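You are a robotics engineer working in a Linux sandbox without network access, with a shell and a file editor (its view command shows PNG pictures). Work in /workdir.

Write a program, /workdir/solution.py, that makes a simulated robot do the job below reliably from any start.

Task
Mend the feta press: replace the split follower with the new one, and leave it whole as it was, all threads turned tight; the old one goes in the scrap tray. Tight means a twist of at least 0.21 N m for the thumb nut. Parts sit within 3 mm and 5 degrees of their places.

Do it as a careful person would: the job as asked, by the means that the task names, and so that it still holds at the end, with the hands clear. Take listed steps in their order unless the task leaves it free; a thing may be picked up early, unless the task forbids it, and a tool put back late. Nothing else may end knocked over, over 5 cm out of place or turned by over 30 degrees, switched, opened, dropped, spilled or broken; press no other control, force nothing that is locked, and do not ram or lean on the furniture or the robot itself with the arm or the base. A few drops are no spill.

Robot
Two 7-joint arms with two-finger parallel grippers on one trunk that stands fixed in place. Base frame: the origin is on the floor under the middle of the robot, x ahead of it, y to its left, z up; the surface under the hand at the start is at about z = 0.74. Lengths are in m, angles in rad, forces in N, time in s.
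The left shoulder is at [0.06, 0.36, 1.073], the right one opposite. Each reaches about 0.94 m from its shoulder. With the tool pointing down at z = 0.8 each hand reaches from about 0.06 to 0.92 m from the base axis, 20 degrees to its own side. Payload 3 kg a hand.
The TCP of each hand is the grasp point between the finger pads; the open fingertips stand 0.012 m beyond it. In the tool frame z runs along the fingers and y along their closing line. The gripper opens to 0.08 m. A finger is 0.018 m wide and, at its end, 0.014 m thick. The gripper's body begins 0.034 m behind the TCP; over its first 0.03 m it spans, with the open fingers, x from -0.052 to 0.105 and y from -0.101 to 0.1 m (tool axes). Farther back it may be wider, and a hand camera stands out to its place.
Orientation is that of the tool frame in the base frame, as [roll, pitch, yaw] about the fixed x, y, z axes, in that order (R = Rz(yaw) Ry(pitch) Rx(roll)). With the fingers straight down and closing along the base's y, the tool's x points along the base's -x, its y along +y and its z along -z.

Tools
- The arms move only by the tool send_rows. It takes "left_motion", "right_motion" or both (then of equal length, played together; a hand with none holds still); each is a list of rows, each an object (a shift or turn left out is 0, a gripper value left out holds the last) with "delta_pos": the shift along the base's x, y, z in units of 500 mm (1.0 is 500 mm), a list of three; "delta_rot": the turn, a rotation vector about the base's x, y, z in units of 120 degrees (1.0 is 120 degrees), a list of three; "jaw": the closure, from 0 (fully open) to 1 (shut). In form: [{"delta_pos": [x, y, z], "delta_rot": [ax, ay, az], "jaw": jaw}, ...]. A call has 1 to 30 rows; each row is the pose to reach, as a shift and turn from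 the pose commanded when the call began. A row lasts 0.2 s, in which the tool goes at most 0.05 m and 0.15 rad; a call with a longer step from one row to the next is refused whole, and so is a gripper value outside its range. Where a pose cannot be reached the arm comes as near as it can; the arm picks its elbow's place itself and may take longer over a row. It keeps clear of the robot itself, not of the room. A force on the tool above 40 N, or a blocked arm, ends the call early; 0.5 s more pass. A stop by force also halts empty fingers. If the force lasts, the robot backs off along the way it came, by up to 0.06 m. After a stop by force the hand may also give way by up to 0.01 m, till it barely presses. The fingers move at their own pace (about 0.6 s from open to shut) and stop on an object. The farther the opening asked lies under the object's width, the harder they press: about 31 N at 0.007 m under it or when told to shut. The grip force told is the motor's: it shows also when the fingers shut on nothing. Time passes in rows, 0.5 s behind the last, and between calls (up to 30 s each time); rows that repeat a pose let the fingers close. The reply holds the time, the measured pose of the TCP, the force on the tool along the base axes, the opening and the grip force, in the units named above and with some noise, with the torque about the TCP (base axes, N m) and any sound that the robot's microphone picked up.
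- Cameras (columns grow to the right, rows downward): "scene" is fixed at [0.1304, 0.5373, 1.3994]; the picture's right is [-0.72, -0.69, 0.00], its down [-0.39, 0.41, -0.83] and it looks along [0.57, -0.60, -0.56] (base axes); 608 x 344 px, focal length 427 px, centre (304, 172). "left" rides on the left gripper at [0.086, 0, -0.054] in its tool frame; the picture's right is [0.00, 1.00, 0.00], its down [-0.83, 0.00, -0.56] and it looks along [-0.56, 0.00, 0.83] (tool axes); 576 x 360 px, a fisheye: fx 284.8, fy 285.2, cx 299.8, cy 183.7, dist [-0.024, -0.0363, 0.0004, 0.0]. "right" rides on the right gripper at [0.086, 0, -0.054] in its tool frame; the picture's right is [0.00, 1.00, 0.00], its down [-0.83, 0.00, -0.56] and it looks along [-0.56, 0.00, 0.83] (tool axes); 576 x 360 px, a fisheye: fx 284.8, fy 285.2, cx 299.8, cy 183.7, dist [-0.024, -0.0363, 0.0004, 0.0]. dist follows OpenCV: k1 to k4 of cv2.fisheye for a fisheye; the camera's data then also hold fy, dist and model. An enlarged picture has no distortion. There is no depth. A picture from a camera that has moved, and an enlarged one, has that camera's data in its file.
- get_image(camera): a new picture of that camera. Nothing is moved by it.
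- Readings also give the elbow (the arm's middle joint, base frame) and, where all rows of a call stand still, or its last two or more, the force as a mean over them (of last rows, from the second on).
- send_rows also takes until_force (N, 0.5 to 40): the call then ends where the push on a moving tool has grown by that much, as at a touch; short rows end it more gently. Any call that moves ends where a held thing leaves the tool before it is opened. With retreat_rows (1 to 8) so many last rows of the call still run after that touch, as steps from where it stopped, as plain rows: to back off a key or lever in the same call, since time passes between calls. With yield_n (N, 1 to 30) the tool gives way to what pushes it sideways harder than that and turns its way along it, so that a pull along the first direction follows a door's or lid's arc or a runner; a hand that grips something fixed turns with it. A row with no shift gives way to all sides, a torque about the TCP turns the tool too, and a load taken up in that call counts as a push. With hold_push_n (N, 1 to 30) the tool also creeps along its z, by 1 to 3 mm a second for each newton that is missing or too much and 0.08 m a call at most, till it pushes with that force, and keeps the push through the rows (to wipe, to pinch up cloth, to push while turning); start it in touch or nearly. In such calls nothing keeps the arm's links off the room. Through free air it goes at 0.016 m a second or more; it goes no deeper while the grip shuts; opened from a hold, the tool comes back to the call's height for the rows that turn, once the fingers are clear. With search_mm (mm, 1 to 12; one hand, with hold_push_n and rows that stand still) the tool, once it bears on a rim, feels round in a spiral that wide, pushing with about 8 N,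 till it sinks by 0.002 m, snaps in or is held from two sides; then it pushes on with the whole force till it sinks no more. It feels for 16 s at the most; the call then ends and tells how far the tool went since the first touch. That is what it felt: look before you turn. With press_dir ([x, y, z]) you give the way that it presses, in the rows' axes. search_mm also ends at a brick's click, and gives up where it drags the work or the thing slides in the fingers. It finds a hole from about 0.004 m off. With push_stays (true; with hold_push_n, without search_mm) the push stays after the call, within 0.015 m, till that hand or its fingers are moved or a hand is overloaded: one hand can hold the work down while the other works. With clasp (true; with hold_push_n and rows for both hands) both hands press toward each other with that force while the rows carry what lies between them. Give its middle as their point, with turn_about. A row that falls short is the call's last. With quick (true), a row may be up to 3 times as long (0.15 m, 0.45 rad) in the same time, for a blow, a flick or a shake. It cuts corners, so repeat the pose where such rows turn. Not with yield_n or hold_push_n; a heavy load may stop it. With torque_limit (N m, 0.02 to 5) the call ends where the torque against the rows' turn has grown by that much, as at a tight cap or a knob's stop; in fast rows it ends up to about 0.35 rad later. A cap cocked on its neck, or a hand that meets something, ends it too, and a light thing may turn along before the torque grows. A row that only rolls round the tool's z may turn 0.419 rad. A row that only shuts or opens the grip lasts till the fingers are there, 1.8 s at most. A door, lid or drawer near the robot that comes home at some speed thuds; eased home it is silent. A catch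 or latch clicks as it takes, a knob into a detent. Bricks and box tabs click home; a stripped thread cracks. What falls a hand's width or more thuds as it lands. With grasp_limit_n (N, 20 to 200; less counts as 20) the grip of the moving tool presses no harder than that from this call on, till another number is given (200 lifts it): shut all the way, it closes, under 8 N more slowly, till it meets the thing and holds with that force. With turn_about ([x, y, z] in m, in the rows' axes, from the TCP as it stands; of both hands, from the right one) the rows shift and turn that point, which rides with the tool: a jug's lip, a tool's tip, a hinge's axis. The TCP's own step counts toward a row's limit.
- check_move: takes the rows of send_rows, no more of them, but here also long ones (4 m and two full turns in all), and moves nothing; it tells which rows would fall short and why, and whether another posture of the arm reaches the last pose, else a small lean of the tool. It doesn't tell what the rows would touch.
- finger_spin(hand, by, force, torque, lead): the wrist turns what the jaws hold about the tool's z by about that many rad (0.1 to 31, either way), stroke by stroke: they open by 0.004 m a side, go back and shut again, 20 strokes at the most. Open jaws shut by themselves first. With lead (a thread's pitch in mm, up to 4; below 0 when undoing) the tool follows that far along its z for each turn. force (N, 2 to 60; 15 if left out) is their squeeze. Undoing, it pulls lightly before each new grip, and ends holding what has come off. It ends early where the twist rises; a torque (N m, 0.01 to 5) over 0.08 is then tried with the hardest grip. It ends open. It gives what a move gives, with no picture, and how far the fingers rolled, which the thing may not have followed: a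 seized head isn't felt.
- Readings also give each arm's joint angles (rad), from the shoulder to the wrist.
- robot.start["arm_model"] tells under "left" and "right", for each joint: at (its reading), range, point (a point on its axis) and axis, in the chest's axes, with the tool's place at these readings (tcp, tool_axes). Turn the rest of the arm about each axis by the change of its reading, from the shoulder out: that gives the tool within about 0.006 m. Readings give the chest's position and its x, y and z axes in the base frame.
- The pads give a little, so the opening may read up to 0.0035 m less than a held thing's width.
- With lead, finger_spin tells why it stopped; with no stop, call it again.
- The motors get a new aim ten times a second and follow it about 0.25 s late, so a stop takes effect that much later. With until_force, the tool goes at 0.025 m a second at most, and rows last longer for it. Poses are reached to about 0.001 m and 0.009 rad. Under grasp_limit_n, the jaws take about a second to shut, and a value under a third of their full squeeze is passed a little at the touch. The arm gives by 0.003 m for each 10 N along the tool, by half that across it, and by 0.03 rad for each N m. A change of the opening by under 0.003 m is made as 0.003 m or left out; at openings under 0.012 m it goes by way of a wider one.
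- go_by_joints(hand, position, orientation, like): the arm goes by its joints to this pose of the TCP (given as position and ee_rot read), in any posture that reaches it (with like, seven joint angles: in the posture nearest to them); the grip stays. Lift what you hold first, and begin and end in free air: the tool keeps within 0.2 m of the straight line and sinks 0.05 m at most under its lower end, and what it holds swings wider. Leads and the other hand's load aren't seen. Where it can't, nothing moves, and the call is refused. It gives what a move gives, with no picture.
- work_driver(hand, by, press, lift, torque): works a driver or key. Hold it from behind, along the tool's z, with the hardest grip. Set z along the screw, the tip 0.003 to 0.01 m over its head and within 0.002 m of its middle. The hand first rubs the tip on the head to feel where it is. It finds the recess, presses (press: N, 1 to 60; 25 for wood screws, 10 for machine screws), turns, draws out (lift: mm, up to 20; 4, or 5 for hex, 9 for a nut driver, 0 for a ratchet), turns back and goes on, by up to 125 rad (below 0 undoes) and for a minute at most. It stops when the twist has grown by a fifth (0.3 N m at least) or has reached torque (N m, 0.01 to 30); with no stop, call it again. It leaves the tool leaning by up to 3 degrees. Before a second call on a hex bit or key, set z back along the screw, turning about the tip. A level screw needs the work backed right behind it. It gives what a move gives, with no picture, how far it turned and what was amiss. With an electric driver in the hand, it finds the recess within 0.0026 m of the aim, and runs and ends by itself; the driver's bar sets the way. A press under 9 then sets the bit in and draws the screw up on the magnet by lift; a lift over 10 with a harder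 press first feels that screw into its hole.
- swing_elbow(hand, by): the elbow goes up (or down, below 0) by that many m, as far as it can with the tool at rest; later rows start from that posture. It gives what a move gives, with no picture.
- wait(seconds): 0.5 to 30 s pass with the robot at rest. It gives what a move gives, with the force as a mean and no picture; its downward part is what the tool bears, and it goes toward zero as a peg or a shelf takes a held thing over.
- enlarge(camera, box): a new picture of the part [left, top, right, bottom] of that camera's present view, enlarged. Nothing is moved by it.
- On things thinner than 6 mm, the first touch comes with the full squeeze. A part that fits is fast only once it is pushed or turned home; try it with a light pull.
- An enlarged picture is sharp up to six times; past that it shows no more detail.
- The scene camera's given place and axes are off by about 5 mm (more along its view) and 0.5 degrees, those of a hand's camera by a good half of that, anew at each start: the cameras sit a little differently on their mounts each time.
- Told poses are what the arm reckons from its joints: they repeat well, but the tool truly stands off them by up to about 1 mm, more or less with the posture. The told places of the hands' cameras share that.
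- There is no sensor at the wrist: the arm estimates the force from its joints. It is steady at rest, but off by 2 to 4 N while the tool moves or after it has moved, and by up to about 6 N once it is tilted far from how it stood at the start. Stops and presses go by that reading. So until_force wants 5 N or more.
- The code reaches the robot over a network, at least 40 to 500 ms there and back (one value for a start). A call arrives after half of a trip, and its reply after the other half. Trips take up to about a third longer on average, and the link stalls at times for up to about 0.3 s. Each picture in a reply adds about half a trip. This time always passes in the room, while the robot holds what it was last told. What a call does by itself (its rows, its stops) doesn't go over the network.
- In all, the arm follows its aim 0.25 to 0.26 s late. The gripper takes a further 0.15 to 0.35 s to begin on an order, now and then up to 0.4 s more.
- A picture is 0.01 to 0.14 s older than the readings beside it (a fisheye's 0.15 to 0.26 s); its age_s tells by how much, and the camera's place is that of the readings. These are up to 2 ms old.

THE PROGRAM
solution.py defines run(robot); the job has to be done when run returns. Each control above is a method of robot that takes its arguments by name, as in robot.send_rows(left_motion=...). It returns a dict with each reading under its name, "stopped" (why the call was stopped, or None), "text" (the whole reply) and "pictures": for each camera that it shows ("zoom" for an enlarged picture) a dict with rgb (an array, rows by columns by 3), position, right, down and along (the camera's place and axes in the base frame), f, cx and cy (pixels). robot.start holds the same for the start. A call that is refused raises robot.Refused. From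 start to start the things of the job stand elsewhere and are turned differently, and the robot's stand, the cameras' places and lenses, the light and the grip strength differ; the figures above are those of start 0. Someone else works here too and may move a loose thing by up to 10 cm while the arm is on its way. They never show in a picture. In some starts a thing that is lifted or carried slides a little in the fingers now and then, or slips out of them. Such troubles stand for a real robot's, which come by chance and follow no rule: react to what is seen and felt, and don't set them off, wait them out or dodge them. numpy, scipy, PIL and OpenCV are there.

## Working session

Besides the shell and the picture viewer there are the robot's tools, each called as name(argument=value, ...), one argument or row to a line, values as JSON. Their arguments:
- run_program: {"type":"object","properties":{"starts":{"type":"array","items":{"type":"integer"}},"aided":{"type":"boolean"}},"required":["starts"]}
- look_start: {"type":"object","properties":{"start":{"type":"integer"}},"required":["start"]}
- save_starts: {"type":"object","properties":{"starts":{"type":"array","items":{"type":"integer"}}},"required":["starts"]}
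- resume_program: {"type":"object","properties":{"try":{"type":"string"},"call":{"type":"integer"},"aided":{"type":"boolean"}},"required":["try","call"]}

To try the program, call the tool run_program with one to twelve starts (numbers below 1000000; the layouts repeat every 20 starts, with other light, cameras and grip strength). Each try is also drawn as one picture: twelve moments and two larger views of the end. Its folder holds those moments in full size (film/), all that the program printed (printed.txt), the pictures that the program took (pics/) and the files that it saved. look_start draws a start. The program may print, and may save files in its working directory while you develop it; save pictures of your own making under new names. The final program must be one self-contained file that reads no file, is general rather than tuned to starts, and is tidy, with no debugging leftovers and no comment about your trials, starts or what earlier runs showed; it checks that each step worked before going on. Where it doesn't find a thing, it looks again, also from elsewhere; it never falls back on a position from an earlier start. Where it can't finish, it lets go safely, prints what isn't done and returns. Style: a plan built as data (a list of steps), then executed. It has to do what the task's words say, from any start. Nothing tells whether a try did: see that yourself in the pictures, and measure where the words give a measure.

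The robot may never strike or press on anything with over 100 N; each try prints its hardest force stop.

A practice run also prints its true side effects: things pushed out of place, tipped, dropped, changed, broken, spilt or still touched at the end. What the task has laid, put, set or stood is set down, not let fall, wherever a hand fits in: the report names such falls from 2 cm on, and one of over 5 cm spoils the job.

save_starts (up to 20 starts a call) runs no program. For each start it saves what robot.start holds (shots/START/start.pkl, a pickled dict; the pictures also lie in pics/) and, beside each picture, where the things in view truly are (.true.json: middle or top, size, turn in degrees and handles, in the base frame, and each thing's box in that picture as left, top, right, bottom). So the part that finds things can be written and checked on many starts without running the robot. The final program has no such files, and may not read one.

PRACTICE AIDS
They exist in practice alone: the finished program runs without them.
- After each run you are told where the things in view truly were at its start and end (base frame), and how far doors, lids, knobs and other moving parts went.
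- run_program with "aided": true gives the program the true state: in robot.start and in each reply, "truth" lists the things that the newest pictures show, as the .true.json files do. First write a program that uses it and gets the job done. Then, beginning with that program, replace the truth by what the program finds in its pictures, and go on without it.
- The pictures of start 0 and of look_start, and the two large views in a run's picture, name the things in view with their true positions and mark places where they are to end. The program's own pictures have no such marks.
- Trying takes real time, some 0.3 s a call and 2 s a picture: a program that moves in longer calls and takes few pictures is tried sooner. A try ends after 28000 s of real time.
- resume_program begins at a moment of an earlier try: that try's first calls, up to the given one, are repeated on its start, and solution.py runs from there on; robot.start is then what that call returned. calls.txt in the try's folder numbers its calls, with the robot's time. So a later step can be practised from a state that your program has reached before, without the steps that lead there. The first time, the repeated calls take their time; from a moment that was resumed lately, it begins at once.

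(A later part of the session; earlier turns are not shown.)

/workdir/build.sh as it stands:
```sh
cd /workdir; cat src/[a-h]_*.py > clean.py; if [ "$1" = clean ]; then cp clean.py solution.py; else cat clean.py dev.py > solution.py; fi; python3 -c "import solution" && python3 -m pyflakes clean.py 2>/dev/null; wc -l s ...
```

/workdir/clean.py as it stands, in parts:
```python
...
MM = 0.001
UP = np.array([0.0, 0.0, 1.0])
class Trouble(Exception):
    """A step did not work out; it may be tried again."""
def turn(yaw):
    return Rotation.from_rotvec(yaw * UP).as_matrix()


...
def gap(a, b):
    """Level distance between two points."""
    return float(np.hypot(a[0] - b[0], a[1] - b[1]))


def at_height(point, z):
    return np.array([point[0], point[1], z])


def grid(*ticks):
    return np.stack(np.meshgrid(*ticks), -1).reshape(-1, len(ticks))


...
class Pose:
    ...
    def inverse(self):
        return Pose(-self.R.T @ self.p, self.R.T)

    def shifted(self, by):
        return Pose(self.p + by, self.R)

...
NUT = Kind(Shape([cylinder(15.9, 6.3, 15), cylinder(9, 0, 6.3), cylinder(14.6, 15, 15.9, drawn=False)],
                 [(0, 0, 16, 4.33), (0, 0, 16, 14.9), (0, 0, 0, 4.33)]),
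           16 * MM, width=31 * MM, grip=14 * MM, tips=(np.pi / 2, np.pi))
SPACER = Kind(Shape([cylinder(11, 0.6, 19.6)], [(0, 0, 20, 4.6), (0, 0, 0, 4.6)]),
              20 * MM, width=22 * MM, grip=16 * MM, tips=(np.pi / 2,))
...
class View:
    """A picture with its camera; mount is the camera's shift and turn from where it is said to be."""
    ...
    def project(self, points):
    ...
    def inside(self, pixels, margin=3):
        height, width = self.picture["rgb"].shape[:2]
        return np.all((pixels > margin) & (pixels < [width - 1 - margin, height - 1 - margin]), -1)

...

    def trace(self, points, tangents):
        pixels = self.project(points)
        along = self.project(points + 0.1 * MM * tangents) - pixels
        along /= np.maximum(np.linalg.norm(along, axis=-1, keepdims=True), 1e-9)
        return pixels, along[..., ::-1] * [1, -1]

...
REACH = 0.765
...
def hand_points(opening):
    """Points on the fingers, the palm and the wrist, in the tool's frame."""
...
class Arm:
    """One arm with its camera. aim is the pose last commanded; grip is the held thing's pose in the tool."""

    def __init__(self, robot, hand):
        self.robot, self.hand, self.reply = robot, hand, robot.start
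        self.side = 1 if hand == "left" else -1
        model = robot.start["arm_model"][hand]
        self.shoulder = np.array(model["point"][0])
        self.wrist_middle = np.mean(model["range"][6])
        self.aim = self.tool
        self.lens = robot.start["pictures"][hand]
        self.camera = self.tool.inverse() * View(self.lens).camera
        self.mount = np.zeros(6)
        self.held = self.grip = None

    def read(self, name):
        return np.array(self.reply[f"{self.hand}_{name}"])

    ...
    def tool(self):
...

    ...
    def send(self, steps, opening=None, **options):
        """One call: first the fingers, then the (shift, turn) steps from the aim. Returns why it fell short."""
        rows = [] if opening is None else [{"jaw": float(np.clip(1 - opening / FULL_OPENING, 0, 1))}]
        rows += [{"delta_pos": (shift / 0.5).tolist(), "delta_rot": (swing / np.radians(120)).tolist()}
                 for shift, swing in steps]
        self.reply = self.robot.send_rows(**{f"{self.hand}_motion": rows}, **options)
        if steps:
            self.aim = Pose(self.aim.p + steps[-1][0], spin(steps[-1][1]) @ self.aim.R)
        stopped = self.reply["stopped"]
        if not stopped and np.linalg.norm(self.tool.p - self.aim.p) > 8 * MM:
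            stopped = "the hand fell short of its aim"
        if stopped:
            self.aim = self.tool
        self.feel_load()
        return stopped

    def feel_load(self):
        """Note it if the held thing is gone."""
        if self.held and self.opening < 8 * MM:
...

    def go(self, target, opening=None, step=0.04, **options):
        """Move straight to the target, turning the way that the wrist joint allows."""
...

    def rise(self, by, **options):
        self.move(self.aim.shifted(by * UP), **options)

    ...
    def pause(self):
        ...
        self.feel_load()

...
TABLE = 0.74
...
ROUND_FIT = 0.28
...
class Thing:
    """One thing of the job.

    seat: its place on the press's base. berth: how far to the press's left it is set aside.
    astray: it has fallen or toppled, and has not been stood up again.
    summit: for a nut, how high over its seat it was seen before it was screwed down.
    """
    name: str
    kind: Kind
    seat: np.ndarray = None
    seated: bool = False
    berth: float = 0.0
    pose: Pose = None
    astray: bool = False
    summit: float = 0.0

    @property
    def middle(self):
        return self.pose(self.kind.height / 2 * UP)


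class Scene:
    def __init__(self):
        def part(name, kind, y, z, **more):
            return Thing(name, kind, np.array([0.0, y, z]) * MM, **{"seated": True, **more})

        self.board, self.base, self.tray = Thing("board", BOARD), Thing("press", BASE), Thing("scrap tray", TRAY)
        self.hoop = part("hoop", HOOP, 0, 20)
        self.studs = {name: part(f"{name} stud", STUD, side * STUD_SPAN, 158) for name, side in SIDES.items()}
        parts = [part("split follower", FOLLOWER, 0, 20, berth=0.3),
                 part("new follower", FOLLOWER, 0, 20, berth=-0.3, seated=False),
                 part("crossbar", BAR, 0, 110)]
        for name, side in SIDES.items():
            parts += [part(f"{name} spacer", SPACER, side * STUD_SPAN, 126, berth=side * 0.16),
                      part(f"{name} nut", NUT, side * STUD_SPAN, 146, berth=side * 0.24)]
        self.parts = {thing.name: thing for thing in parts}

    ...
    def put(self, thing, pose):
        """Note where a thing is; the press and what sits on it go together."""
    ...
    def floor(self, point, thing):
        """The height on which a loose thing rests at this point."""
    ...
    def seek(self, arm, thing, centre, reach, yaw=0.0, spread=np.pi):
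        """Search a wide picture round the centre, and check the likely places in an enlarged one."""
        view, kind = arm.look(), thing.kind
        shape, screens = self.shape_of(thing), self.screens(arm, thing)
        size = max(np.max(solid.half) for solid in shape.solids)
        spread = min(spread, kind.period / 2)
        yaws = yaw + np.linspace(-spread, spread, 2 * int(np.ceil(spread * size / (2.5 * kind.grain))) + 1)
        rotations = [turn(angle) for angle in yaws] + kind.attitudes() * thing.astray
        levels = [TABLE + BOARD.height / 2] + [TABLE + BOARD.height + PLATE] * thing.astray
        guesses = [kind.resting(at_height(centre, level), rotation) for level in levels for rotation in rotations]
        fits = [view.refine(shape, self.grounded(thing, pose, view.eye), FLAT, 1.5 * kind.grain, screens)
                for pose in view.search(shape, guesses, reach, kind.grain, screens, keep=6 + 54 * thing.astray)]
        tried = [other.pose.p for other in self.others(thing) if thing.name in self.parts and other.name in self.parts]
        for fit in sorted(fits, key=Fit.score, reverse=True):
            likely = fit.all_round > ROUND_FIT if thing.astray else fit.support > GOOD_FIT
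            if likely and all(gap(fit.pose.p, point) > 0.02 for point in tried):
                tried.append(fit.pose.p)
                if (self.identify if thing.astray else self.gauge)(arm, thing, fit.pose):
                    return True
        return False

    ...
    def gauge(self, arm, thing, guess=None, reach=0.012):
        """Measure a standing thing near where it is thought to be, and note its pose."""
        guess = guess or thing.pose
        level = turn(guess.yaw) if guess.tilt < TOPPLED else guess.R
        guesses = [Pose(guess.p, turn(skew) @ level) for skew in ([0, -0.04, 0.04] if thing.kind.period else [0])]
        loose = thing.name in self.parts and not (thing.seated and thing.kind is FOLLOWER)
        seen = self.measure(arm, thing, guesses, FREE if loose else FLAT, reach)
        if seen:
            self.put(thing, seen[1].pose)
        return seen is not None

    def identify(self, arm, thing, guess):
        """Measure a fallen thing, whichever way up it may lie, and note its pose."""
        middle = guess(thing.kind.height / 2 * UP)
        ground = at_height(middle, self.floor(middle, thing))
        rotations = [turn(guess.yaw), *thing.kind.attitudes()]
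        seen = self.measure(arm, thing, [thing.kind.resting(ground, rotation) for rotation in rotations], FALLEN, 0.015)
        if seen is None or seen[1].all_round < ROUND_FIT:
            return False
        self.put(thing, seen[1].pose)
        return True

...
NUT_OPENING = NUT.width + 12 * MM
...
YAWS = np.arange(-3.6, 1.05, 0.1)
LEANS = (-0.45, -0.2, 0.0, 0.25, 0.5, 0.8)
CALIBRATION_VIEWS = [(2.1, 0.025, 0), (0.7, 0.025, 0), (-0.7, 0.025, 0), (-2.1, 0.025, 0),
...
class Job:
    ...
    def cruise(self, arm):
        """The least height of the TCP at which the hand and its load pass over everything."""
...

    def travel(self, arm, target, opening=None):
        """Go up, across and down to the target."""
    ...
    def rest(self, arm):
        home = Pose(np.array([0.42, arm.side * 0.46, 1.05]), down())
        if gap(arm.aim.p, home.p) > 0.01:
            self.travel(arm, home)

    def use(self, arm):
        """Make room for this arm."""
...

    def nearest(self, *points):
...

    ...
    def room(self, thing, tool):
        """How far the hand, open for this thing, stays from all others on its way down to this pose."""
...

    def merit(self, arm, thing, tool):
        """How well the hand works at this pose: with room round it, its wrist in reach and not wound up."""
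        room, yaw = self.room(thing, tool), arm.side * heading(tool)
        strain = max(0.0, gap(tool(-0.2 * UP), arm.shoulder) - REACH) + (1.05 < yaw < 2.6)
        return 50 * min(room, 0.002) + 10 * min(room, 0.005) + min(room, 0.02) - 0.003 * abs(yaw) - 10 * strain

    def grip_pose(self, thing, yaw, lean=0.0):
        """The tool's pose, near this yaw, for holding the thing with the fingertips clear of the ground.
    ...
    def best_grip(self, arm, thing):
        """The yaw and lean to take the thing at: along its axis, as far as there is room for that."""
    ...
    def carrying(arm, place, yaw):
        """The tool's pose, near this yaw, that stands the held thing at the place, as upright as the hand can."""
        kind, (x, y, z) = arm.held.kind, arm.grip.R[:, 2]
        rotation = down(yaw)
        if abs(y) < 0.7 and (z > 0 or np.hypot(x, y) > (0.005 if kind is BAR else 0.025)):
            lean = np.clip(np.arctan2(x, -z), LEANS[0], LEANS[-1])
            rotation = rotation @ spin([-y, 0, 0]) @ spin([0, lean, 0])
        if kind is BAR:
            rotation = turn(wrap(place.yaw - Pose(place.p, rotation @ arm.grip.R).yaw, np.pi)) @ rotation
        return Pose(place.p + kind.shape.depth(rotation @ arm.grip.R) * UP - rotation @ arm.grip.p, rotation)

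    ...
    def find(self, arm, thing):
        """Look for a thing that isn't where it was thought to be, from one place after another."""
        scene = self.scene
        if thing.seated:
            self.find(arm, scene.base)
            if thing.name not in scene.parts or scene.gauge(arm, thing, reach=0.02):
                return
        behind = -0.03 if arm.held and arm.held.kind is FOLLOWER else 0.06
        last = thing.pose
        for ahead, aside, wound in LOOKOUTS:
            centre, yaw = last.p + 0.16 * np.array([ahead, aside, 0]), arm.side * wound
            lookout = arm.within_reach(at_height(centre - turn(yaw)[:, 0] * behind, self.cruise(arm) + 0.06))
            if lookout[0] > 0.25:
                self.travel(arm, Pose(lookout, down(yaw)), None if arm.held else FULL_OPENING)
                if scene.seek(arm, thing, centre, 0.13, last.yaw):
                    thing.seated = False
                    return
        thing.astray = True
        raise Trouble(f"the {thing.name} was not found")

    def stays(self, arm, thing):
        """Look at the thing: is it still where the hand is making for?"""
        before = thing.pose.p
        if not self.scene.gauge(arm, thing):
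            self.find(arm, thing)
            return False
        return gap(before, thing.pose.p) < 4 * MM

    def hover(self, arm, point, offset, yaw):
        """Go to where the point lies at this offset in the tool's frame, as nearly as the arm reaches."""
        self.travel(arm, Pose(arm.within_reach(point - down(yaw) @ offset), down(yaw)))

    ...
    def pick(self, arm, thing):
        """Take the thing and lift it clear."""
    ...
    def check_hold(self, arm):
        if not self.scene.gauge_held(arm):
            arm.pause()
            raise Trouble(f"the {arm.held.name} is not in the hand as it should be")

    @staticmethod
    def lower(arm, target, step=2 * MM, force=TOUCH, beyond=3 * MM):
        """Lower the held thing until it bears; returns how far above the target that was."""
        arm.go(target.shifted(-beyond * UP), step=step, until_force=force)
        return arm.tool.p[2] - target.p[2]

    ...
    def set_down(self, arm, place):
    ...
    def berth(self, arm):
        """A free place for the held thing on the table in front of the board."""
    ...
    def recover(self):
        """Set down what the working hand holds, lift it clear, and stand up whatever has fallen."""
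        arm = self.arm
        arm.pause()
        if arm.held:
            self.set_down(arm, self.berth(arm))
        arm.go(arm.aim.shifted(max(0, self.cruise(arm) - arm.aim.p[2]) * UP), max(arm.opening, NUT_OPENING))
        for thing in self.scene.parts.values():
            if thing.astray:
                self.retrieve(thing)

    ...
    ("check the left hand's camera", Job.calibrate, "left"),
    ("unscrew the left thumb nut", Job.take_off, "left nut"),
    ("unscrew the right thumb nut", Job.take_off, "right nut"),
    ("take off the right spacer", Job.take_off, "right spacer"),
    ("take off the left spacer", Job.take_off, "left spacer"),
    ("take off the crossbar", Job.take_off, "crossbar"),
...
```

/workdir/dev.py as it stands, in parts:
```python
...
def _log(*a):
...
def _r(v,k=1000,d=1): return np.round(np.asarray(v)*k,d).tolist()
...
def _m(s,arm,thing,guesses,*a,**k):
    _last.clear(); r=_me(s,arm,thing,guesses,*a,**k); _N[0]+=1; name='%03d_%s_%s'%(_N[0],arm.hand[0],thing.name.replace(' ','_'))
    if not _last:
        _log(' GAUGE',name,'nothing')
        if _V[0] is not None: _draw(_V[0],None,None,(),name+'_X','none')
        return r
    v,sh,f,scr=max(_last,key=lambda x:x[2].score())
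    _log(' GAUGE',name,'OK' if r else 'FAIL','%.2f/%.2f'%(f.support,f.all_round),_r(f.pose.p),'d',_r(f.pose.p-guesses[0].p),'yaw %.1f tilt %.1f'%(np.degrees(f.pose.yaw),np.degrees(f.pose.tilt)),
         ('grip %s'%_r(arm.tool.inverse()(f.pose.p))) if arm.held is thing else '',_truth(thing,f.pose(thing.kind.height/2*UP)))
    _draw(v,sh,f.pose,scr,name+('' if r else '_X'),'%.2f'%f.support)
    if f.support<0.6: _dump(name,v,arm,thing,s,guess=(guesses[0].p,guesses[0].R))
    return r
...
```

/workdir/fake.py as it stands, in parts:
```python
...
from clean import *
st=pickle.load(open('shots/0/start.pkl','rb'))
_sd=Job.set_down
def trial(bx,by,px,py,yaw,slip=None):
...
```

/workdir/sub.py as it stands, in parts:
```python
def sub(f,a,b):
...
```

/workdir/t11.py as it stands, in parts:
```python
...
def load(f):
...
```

View /workdir/v/a.png

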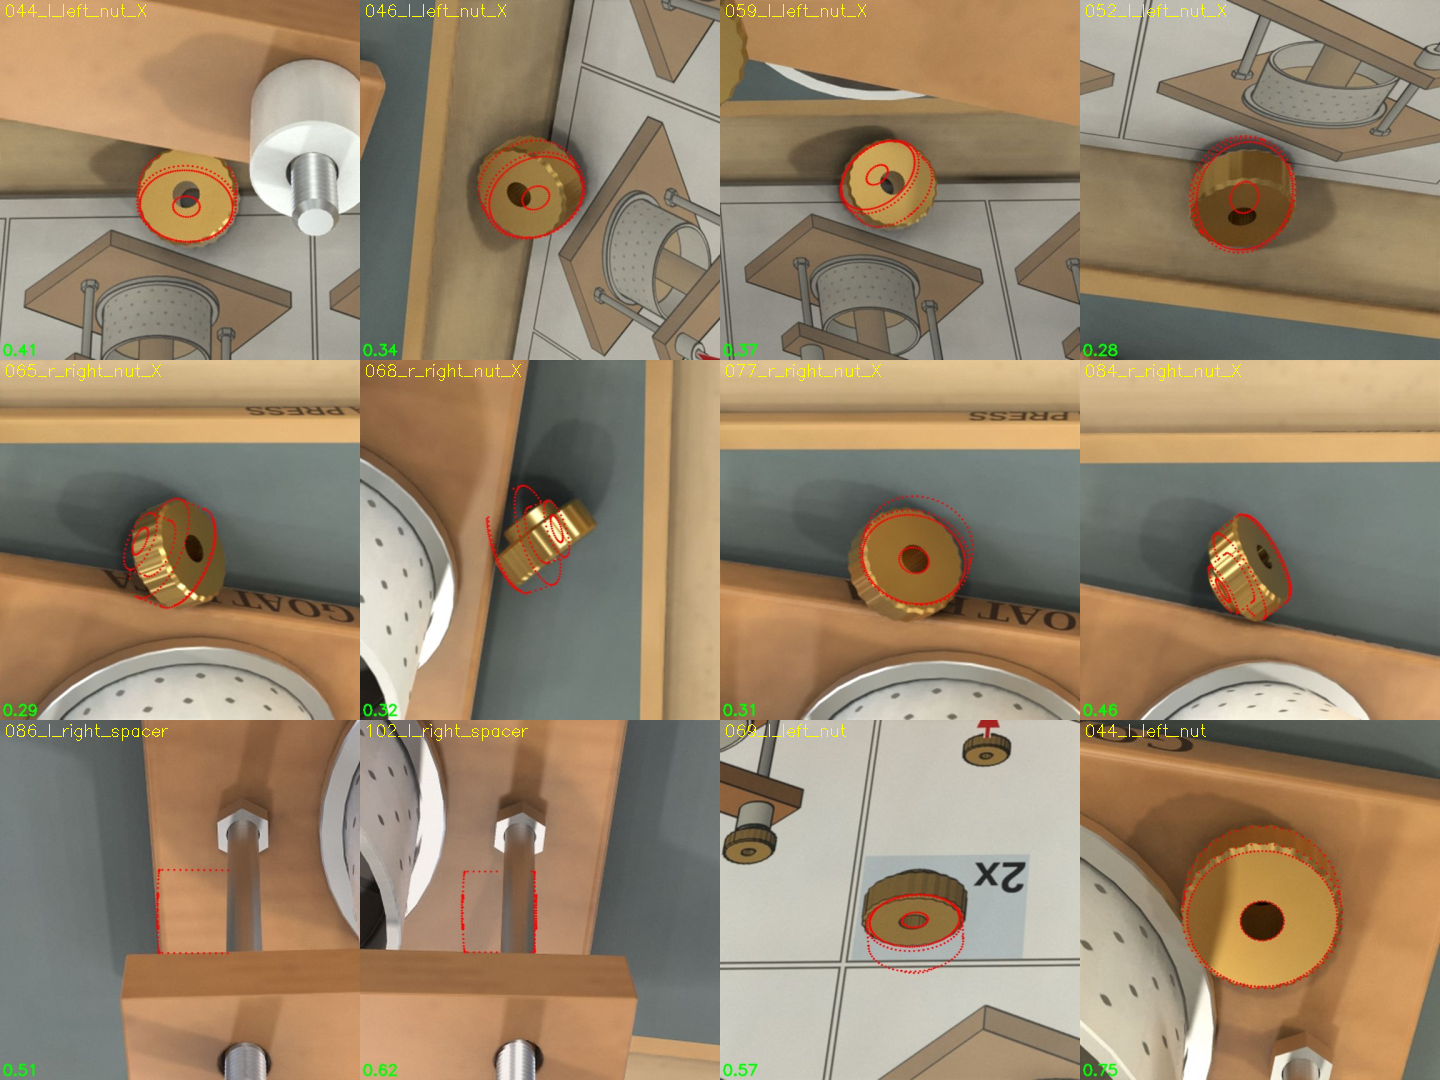

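```bash
cd /workdir; cat > t13.py <<'E'
import glob,pickle,numpy as np,re
from clean import *
def colour(view,kind,pose):
    s=kind.shape.solids[0]; r=np.min(s.half)*0.6
    pts=pose(grid(*[np.linspace(-r,r,5)]*2,np.linspace(s.z0,s.z1,5)[1:4]))
    px=view.project(pts); px=px[view.inside(px)].round().astype(int)
    if len(px)<30: return None
    rgb=view.picture['rgb'][px[:,1],px[:,0]]+1.0
    return np.median(rgb/rgb.sum(1,keepdims=True),0)
import collections
out=collections.defaultdict(list)
for f in sorted(glob.glob('runs/01[123]*/*.pkl')):
    d=pickle.load(open(f,'rb')); 
    if 'seek' not in f: continue
    v=View(d['pic'],d['mount'])
    for t in d['truth'] or []:
        k={'thumb nut':NUT,'nylon spacer':SPACER}.get(t['name'])
        if k is None: continue
        if k is SPACER and t['centre'][2]>.8: continue
        c=np.array(t['centre']); 
        if v.camera.inverse()(c)[2]<.05: continue
        col=colour(v,k,Pose(c-k.height/2*UP))
        if col is not None: out[(t['name'],f.split('/')[1],f.split('/')[2][4])].append(col)
for k,c in sorted(out.items()):
    c=np.array(c); print(k,len(c),np.round(np.median(c,0),3),np.round(np.percentile(np.linalg.norm(c-np.median(c,0),axis=1),[50,90]),3))
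for f,k in [('runs/013_start1/086_l_right_spacer.pkl',SPACER),('runs/013_start1/095_l_right_spacer.pkl',SPACER),('runs/013_start1/106_l_right_spacer.pkl',SPACER),('runs/013_start1/127_l_right_spacer.pkl',SPACER),('runs/013_start17/069_l_left_nut.pkl',NUT),('runs/013_start17/044_l_left_nut.pkl',NUT),('runs/013_start17/052_l_left_nut.pkl',NUT),('runs/013_start0/068_r_right_nut.pkl',NUT),('runs/013_start0/077_r_right_nut.pkl',NUT)]:
    d=pickle.load(open(f,'rb')); print(f,np.round(colour(View(d['pic'],d['mount']),k,Pose(*d['guess'])),3))
E
python3 t13.py | tail -70
```

```text
('nylon spacer', '012_start13', 'l') 2 [0.339 0.335 0.325] [0.004 0.004]
('nylon spacer', '013_start1', 'l') 35 [0.346 0.333 0.32 ] [0.004 0.016]
('nylon spacer', '013_start8', 'r') 1 [0.35  0.336 0.314] [0. 0.]
('thumb nut', '012_start0', 'l') 38 [0.445 0.354 0.199] [0.027 0.167]
('thumb nut', '012_start0', 'r') 2 [0.456 0.355 0.189] [0.002 0.002]
('thumb nut', '012_start1', 'l') 25 [0.441 0.347 0.203] [0.012 0.159]
('thumb nut', '012_start1', 'r') 2 [0.39  0.356 0.253] [0.035 0.035]
('thumb nut', '012_start10', 'l') 6 [0.454 0.351 0.193] [0.005 0.006]
('thumb nut', '012_start10', 'r') 40 [0.442 0.358 0.201] [0.026 0.166]
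('thumb nut', '012_start11', 'l') 6 [0.435 0.35  0.215] [0.015 0.015]
('thumb nut', '012_start11', 'r') 2 [0.459 0.348 0.192] [0.002 0.002]
('thumb nut', '012_start13', 'l') 8 [0.433 0.355 0.211] [0.002 0.078]
('thumb nut', '012_start13', 'r') 2 [0.392 0.354 0.252] [0.041 0.041]
('thumb nut', '012_start14', 'l') 6 [0.425 0.357 0.215] [0.048 0.051]
('thumb nut', '012_start14', 'r') 2 [0.474 0.347 0.179] [0.014 0.014]
('thumb nut', '012_start16', 'l') 6 [0.423 0.359 0.218] [0.005 0.006]
('thumb nut', '012_start16', 'r') 4 [0.443 0.357 0.199] [0.015 0.027]
('thumb nut', '012_start17', 'l') 33 [0.441 0.354 0.21 ] [0.032 0.153]
('thumb nut', '012_start17', 'r') 12 [0.44  0.357 0.202] [0.009 0.024]
('thumb nut', '012_start19', 'l') 6 [0.408 0.342 0.25 ] [0.072 0.074]
('thumb nut', '012_start19', 'r') 2 [0.398 0.343 0.26 ] [0.054 0.054]
('thumb nut', '012_start3', 'l') 20 [0.454 0.355 0.188] [0.017 0.169]
('thumb nut', '012_start3', 'r') 22 [0.452 0.356 0.191] [0.007 0.167]
('thumb nut', '012_start8', 'l') 6 [0.459 0.35  0.19 ] [0.011 0.012]
('thumb nut', '012_start8', 'r') 2 [0.459 0.354 0.186] [0.002 0.002]
('thumb nut', '012_start9', 'l') 6 [0.404 0.359 0.233] [0.033 0.041]
('thumb nut', '012_start9', 'r') 4 [0.459 0.35  0.188] [0.005 0.011]
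('thumb nut', '013_start0', 'l') 8 [0.457 0.356 0.185] [0.012 0.073]
('thumb nut', '013_start0', 'r') 194 [0.441 0.356 0.202] [0.029 0.061]
('thumb nut', '013_start1', 'l') 64 [0.442 0.351 0.202] [0.014 0.09 ]
('thumb nut', '013_start1', 'r') 4 [0.422 0.353 0.226] [0.018 0.063]
('thumb nut', '013_start10', 'l') 6 [0.454 0.351 0.194] [0.004 0.006]
('thumb nut', '013_start10', 'r') 2 [0.445 0.359 0.195] [0.007 0.007]
('thumb nut', '013_start17', 'l') 44 [0.444 0.355 0.198] [0.041 0.148]
('thumb nut', '013_start17', 'r') 2 [0.433 0.355 0.21 ] [0.01 0.01]
('thumb nut', '013_start19', 'l') 6 [0.406 0.342 0.251] [0.072 0.073]
('thumb nut', '013_start19', 'r') 2 [0.397 0.344 0.26 ] [0.053 0.053]
('thumb nut', '013_start3', 'l') 22 [0.455 0.356 0.188] [0.012 0.15 ]
('thumb nut', '013_start3', 'r') 2 [0.456 0.353 0.191] [0.001 0.001]
('thumb nut', '013_start8', 'l') 6 [0.459 0.35  0.189] [0.01  0.011]
('thumb nut', '013_start8', 'r') 3 [0.459 0.354 0.188] [0.003 0.094]
('thumb nut', '013_start9', 'l') 6 [0.405 0.359 0.234] [0.035 0.042]
('thumb nut', '013_start9', 'r') 2 [0.462 0.349 0.188] [0.009 0.009]
runs/013_start1/086_l_right_spacer.pkl [0.444 0.327 0.229]
runs/013_start1/095_l_right_spacer.pkl [0.34  0.329 0.33 ]
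runs/013_start1/106_l_right_spacer.pkl [0.477 0.324 0.201]
runs/013_start1/127_l_right_spacer.pkl [0.256 0.331 0.412]
runs/013_start17/069_l_left_nut.pkl [0.44  0.354 0.207]
runs/013_start17/044_l_left_nut.pkl [0.447 0.361 0.191]
runs/013_start17/052_l_left_nut.pkl [0.49  0.352 0.158]
runs/013_start0/068_r_right_nut.pkl [0.428 0.354 0.21 ]
runs/013_start0/077_r_right_nut.pkl [0.491 0.353 0.156]
```

```bash
cd /workdir; cat sub.py; cp -r src src_v3; cat > /tmp/p1.py <<'E'
from sub import sub
sub('c_models.py',"tips=(np.pi / 2, np.pi))","tips=(0.95, np.pi / 2, np.pi))")
sub('d_vision.py','''    def trace(self, points, tangents):''','''    def warmth(self, shape, pose):
        """How much redder than blue the picture is within the shape's first solid."""
        solid = shape.solids[0]
        across = np.linspace(-0.6, 0.6, 5) * np.min(solid.half)
        pixels = self.project(pose(grid(across, across, np.linspace(solid.z0, solid.z1, 5)[1:-1])))
        colours = cv2.remap(self.picture["rgb"], pixels[None].astype(np.float32), None, cv2.INTER_NEAREST)[0] + 1.0
        return np.median((colours[:, 0] - colours[:, 2]) / colours.sum(1))

    def trace(self, points, tangents):''')
sub('f_scene.py','''    summit: for a nut''','''    warmth: its colour when it was last measured.
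    summit: for a nut''')
sub('f_scene.py','''    summit: float = 0.0
''','''    warmth: float = None
    summit: float = 0.0
''')
sub('f_scene.py','''        return self.pose(self.kind.height / 2 * UP)
''','''        return self.pose(self.kind.height / 2 * UP)

    def resembles(self, view, fit):
        """Is this match good enough, in outline and in colour, to be the thing lying somewhere unknown?"""
        return fit.all_round > ROUND_FIT and (
            self.warmth is None or abs(view.warmth(self.kind.shape, fit.pose) - self.warmth) < 0.11)
''')
sub('f_scene.py',"likely = fit.all_round > ROUND_FIT if thing.astray else","likely = thing.resembles(view, fit) if thing.astray else")
sub('f_scene.py',"if seen is None or seen[1].all_round < ROUND_FIT:","if seen is None or not thing.resembles(*seen):")
sub('f_scene.py','''        if seen:
            self.put(thing, seen[1].pose)
        return seen is not None''','''        if seen is None:
            return False
        self.put(thing, seen[1].pose)
        if loose and not thing.astray:
            thing.warmth = seen[0].warmth(thing.kind.shape, thing.pose)
        return True''')
sub('e_arm.py','''            stopped = "the hand fell short of its aim"
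''','''            stopped, self.strained = "the hand fell short of its aim", True
''')
sub('e_arm.py','''        self.held = self.grip = None
''','''        self.held = self.grip = None
        self.strained = False
''')
sub('e_arm.py','''    """One arm with its camera. aim is the pose last commanded; grip is the held thing's pose in the tool."""''','''    """One arm with its camera.

    aim: the pose last commanded. grip: the held thing's pose in the tool. strained: its posture has hindered it.
    """''')
sub('e_arm.py','''    def rise(self, by, **options):''','''    def unwind(self, target):
        """Go to the target by the joints, into a posture like that at the start."""
        self.reply = self.robot.go_by_joints(hand=self.hand, position=target.p.tolist(),
                                             orientation=Rotation.from_matrix(target.R).as_euler("xyz").tolist(),
                                             like=list(self.robot.start[f"{self.hand}_joint angles"]))
        self.aim, self.strained = self.tool, False
        self.feel_load()

    def rise(self, by, **options):''')
sub('g_job.py','''        if gap(arm.aim.p, home.p) > 0.01:
            self.travel(arm, home)
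''','''        if arm.strained:
            arm.go(Pose(at_height(arm.aim.p, home.p[2]), arm.aim.R))
            arm.unwind(home)
        elif gap(arm.aim.p, home.p) > 0.01:
            self.travel(arm, home)
''')
sub('g_job.py','''        arm.pause()
        if arm.held:
            self.set_down(arm, self.berth(arm))
        arm.go(arm.aim.shifted(max(0, self.cruise(arm) - arm.aim.p[2]) * UP), max(arm.opening, NUT_OPENING))
''','''        arm.pause()
        if not arm.held:
            arm.go(arm.aim.shifted(max(0, self.cruise(arm) - arm.aim.p[2]) * UP), max(arm.opening, NUT_OPENING))
        if arm.strained:
            self.rest(arm)
        if arm.held:
            self.set_down(arm, self.berth(arm))
''')
sub('g_job.py','''        """Set down what the working hand holds, lift it clear, and stand up whatever has fallen."""''','''        """Get the working hand clear and empty, and stand up whatever has fallen."""''')
sub('g_job.py',"LEANS = (-0.45, -0.2, 0.0, 0.25, 0.5, 0.8)","LEANS = (-0.45, -0.2, 0.0, 0.25, 0.5, 0.8, 0.95, 1.1)\nSETTING_LEANS = (-0.45, 0.8)")
sub('g_job.py',"LEANS[0], LEANS[-1])","*SETTING_LEANS)")
sub('g_job.py','''        strain = max(0.0, gap(tool(-0.2 * UP), arm.shoulder) - REACH) + (1.05 < yaw < 2.6)
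''','''        strain = max(0.0, gap(tool(-0.2 * UP), arm.shoulder) - REACH) + (1.05 < yaw < 2.6)
        strain += tool(hand_points(0))[:, 2].min() < TABLE - 2 * MM
''')
sub('g_job.py','''                if scene.seek(arm, thing, centre, 0.13, last.yaw):
                    thing.seated = False
                    return
        thing.astray = True
        raise Trouble(f"the {thing.name} was not found")
''','''                if scene.seek(arm, thing, centre, 0.13, last.yaw) and (not thing.astray or self.verify(arm, thing)):
                    thing.seated = False
                    return
                thing.pose = last
        thing.astray = True
        raise Trouble(f"the {thing.name} was not found")

    def verify(self, arm, thing):
        """Is the fallen thing at the same place when it is seen from nearer by?"""
        middle = thing.middle
        self.hover(arm, at_height(middle, self.scene.top), [-0.03, 0, 0.04], arm.yaw)
        return self.scene.identify(arm, thing, thing.pose) and gap(middle, thing.middle) < 0.01
''')
sub('g_job.py','''            self.find(arm, thing)
            arm = self.use(self.nearest(thing.pose.p))
            self.hover(arm, at_height(thing.middle, scene.top), [-0.03, 0, 0.04], 0.0)
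            scene.identify(arm, thing, thing.pose)
        self.pick(arm, thing)
''','''            self.find(arm, thing)
            arm = self.use(self.nearest(thing.pose.p))
        self.pick(arm, thing)
''')
E
PYTHONPATH=. python3 /tmp/p1.py; sh build.sh; cat > t14.py <<'E'
import pickle,numpy as np
from clean import *
st=pickle.load(open('shots/0/start.pkl','rb'))
class R: start=st
j=Job(R); sc=j.scene
sc.board.pose=Pose(np.array([.62,0,.74])); sc.tray.pose=Pose(np.array([.65,.28,.749])); sc.put(sc.base,Pose(np.array([.62,0.02,.749]),turn(-.1)))
sc.parts['new follower'].pose=Pose(np.array([.6,-.2,.749]))
for name in ['left nut','left spacer']:
  t=sc.parts[name]; t.seated=False; t.astray=True
  print(name)
  for x in [-.15,-.12,-.1,-.085,-.055,-.045,-.035,-.025,0,.04,.09]:
    row=[]
    for y in [0,.04,.06,.075,.09,.12,.14,.18]:
        p=sc.base.pose([x,y,0]); t.pose=Pose(at_height(p,sc.floor(p,t)))
        a=j.best_grip(j.arms['left'],t); row.append('%5.1f/%4.1f/%3.0f'%(*a,1000*j.room(t,j.grip_pose(t,*a))))
    print('%6.3f'%x,' '.join(row))
E
python3 t14.py
```

```text
def sub(f,a,b):
    f='/workdir/src/'+f; s=open(f).read(); assert s.count(a)==1,(f,s.count(a),a); open(f,'w').write(s.replace(a,b))
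1480 solution.py
left nut
-0.150   0.0/ 0.0/ 10   0.0/ 0.0/  6   0.0/ 0.0/  4   0.0/ 0.2/  6   0.0/ 0.2/  5   0.0/ 0.5/  4   0.0/ 0.5/  3   0.0/ 0.5/ -1
-0.120  -0.1/ 0.0/ 20  -0.1/ 0.0/ 21   0.0/ 0.0/ 26   0.0/ 0.0/ 31   0.0/ 0.0/ 30   0.0/ 0.0/ 32   0.0/ 0.0/ 40   0.0/ 0.0/ 42
-0.100  -0.1/-0.2/  8  -0.4/ 0.0/  8  -0.4/ 0.0/ 13  -0.1/ 0.0/ 18  -0.2/ 0.0/ 23  -0.1/ 0.0/ 22   0.0/ 0.0/ 22   0.0/ 0.0/ 33
-0.085  -0.1/-0.5/  5  -0.1/-0.5/  6   0.0/-0.2/  3  -0.2/ 0.0/  6  -0.2/ 0.0/ 12  -0.3/ 0.0/ 16  -0.2/ 0.0/ 14   0.0/ 0.0/ 19
-0.055   0.0/-0.5/ -1   2.7/ 0.9/  3  -0.3/-0.5/  2  -0.2/-0.5/  4  -0.2/-0.5/  6  -1.5/-0.2/  2  -0.9/ 0.0/  6   1.0/ 0.0/  7
-0.045  -0.1/-0.5/ -3   2.7/ 0.9/ -2   2.7/ 1.1/  1   2.8/ 1.1/  5   2.9/ 1.1/ 13  -1.3/-0.5/ -2  -1.1/-0.2/  7  -0.4/ 0.0/  8
-0.035  -0.1/-0.5/-13   2.7/ 0.9/-12   2.7/ 1.1/ -6   2.9/ 1.1/ -1   3.0/ 1.1/  6  -1.4/-0.5/ -3  -1.2/-0.2/  3  -0.4/ 0.0/  7
-0.025  -0.1/-0.2/-15  -0.6/ 0.0/-15  -0.6/ 0.0/-15   2.8/ 1.1/ -4   2.7/ 1.1/ -1  -1.4/-0.5/ -5  -1.7/-0.5/  1   2.7/ 0.0/  4
 0.000   0.0/ 0.0/-18  -1.7/ 0.0/-13  -1.7/ 0.0/-13  -1.7/ 0.0/-13  -1.7/ 0.0/-13  -1.7/-0.5/-10  -1.6/-0.5/  2  -1.6/ 0.0/  2
 0.040   3.1/-0.5/ -9  -3.1/-0.5/-12   3.1/-0.5/ -9   0.3/ 1.1/  1   0.7/ 1.1/ -1  -1.5/-0.5/ -2  -2.2/-0.2/  6  -1.6/ 0.0/  6
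 0.090  -2.9/-0.2/  0  -3.0/-0.2/  5  -3.1/-0.2/  8   3.1/ 0.0/ 10  -3.1/ 0.0/ 14  -2.9/ 0.0/ 20  -2.4/ 0.0/ 20  -1.4/ 0.0/ 16
left spacer
-0.150   0.0/ 0.0/ 10   0.0/ 0.0/  6   0.0/ 0.0/  4   0.0/ 0.2/  6   0.0/ 0.2/  5   0.0/ 0.5/  4   0.0/ 0.5/  3   0.0/ 0.5/ -1
-0.120  -0.1/ 0.0/ 20  -0.1/ 0.0/ 21   0.0/ 0.0/ 26   0.0/ 0.0/ 31   0.0/ 0.0/ 30   0.0/ 0.0/ 32   0.0/ 0.0/ 40   0.0/ 0.0/ 44
-0.100  -0.1/-0.2/  8  -0.4/ 0.0/  8  -0.4/ 0.0/ 13  -0.1/ 0.0/ 18  -0.2/ 0.0/ 23  -0.1/ 0.0/ 22   0.0/ 0.0/ 23   0.0/ 0.0/ 33
-0.085  -0.1/-0.5/  5  -0.1/-0.5/  6   0.0/-0.2/  3  -0.2/ 0.0/  6  -0.2/ 0.0/ 10  -0.3/ 0.0/ 15  -0.7/ 0.0/ 16   0.0/ 0.0/ 19
-0.055   0.0/-0.5/ -1   2.7/ 0.9/  3  -0.2/-0.5/  3  -0.2/-0.5/  4  -0.2/-0.5/  6  -1.5/-0.2/  2  -0.9/ 0.0/  6   1.0/ 0.0/  7
-0.045  -0.1/-0.5/ -5   2.7/ 0.9/ -2   2.7/ 1.1/  1   2.9/ 0.9/  4   3.0/ 0.9/  9  -1.3/-0.5/ -2  -0.9/-0.2/  7  -0.3/ 0.0/  5
-0.035  -0.1/-0.5/-13   2.7/ 0.9/-12   2.8/ 1.1/ -6   2.8/ 1.1/ -0   3.0/ 1.1/  6  -1.4/-0.5/ -3  -1.2/-0.2/  3   2.8/ 0.0/  3
-0.025  -0.1/ 0.2/-15  -1.7/ 0.0/-15  -1.7/ 0.0/-13   3.0/ 1.1/ -4   2.7/ 1.1/ -1  -1.4/-0.5/ -5  -1.7/-0.5/  1  -1.6/-0.2/  2
 0.000   0.0/ 0.0/-23  -1.7/ 0.0/-13  -1.7/ 0.0/-13  -1.7/ 0.0/-13  -1.7/ 0.0/-13  -1.7/-0.5/-10  -1.6/-0.5/  2  -1.6/-0.2/  4
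 0.040   3.1/-0.5/-11   0.6/ 0.9/-10   3.1/-0.5/ -9   0.1/ 0.9/  1   0.7/ 1.1/ -1  -1.5/-0.5/ -2  -2.2/-0.2/  6   0.0/ 0.0/ -0
 0.090   2.7/ 0.0/  0  -3.0/-0.2/  5  -2.9/ 0.0/  4   3.1/ 0.0/ 10  -3.1/ 0.0/ 13  -2.5/ 0.0/ 14  -1.8/ 0.0/ 13  -0.3/ 0.0/  5
```

```bash
cd /workdir; python3 fake.py 2>&1 | grep -E "^t |Not done|Error|Traceback" ; python3 - <<'E'
s=open('/workdir/fake.py').read()
print('warmth' in s)
E
python3 fake.py 2>&1 | tail -5 | cut -c1-200
```

```text
t 1017 calls 468 pics 139 cpu 10 [304.6, 0.0, 0.0, 0.0, 0.0, 0.0, 0.0]
Not done: unscrew the left thumb nut; unscrew the right thumb nut; take off the right spacer; take off the left spacer; take off the crossbar; put the split follower in the scrap tray; put the new follower in the hoop; put the crossbar back; put the left spacer back; put the right spacer back; screw on the right thumb nut; screw on the left thumb nut; tighten the left thumb nut; tighten the right thumb nut; take the hands away.
t 948 calls 321 pics 150 cpu 6 [0.0, 272.3, 0.0, 0.0, 180.3, 0.0, 0.0]
Not done: unscrew the left thumb nut; unscrew the right thumb nut; take off the right spacer; take off the left spacer; take off the crossbar; put the split follower in the scrap tray; put the new follower in the hoop; put the crossbar back; put the left spacer back; put the right spacer back; screw on the right thumb nut; screw on the left thumb nut; tighten the left thumb nut; tighten the right thumb nut; take the hands away.
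t 938 calls 322 pics 150 cpu 5 [0.0, 225.1, 0.0, 0.0, 135.6, 0.0, 0.0]
Not done: unscrew the left thumb nut; unscrew the right thumb nut; take off the right spacer; take off the left spacer; take off the crossbar; put the split follower in the scrap tray; put the new follower in the hoop; put the crossbar back; put the left spacer back; put the right spacer back; screw on the right thumb nut; screw on the left thumb nut; tighten the left thumb nut; tighten the right thumb nut; take the hands away.
t 934 calls 321 pics 150 cpu 6 [0.0, 251.1, 0.0, 0.0, 141.2, 0.0, 0.0]
t 995 calls 461 pics 139 cpu 9 [209.5, 0.0, 0.0, 0.0, 0.0, 0.0, 0.0]
False
Trouble: the left nut was not found
Not done: unscrew the left thumb nut; unscrew the right thumb nut; take off the right spacer; take off the left spacer; take off the crossbar; put the split follower in the scrap tray; put the new fol
t 934 calls 321 pics 150 cpu 5 [0.0, 251.1, 0.0, 0.0, 141.2, 0.0, 0.0]
l left nut [0.4, 0.38] y-3.0 l0.0>y0.0; l right nut [0.4, -0.1] y-3.0 l0.0>y0.0; l right spa [0.41, -0.02] y0.0 l0.0>y0.0; l left spac [0.41, 0.3] y0.0 l0.0>y0.0; l crossbar [0.38, 0.14] y-2.0 l0.0>y-
t 995 calls 461 pics 139 cpu 9 [209.5, 0.0, 0.0, 0.0, 0.0, 0.0, 0.0]
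```

```bash
cd /workdir; sed -i 's/^_sd=Job.set_down/_sd=Job.set_down; View.warmth=lambda *a:0.0/' fake.py; python3 fake.py 2>&1 | grep -E "^t |Not done|Error|Traceback" | cut -c1-150; sed -i "s/'%.2f\/%.2f'%(f.support,f.all_round)/'%.2f\/%.2f w%.2f'%(f.support,f.all_round,v.warmth(sh,f.pose))/" dev.py; cat >> dev.py <<'E'
_un=Arm.unwind
def _u(s,t): _un(s,t); _log(' UNWIND',_r(s.tool.p),s.read('joint angles').tolist())
Arm.unwind=_u
E
sh build.sh; cat clean.py dev.py chaos.py > solution.py; python3 -c "import solution"
```

```text
t 1017 calls 468 pics 139 cpu 9 [304.6, 0.0, 0.0, 0.0, 0.0, 0.0, 0.0]
t 1170 calls 534 pics 164 cpu 15 [191.0, 0.0, 0.0, 0.0, 0.0, 0.0, 0.0]
t 1173 calls 531 pics 163 cpu 14 [241.6, 0.0, 0.0, 0.0, 0.0, 0.0, 0.0]
t 1241 calls 556 pics 169 cpu 16 [212.3, 0.0, 0.0, 0.0, 0.0, 0.0, 0.0]
t 995 calls 461 pics 139 cpu 9 [209.5, 0.0, 0.0, 0.0, 0.0, 0.0, 0.0]
1483 solution.py
```

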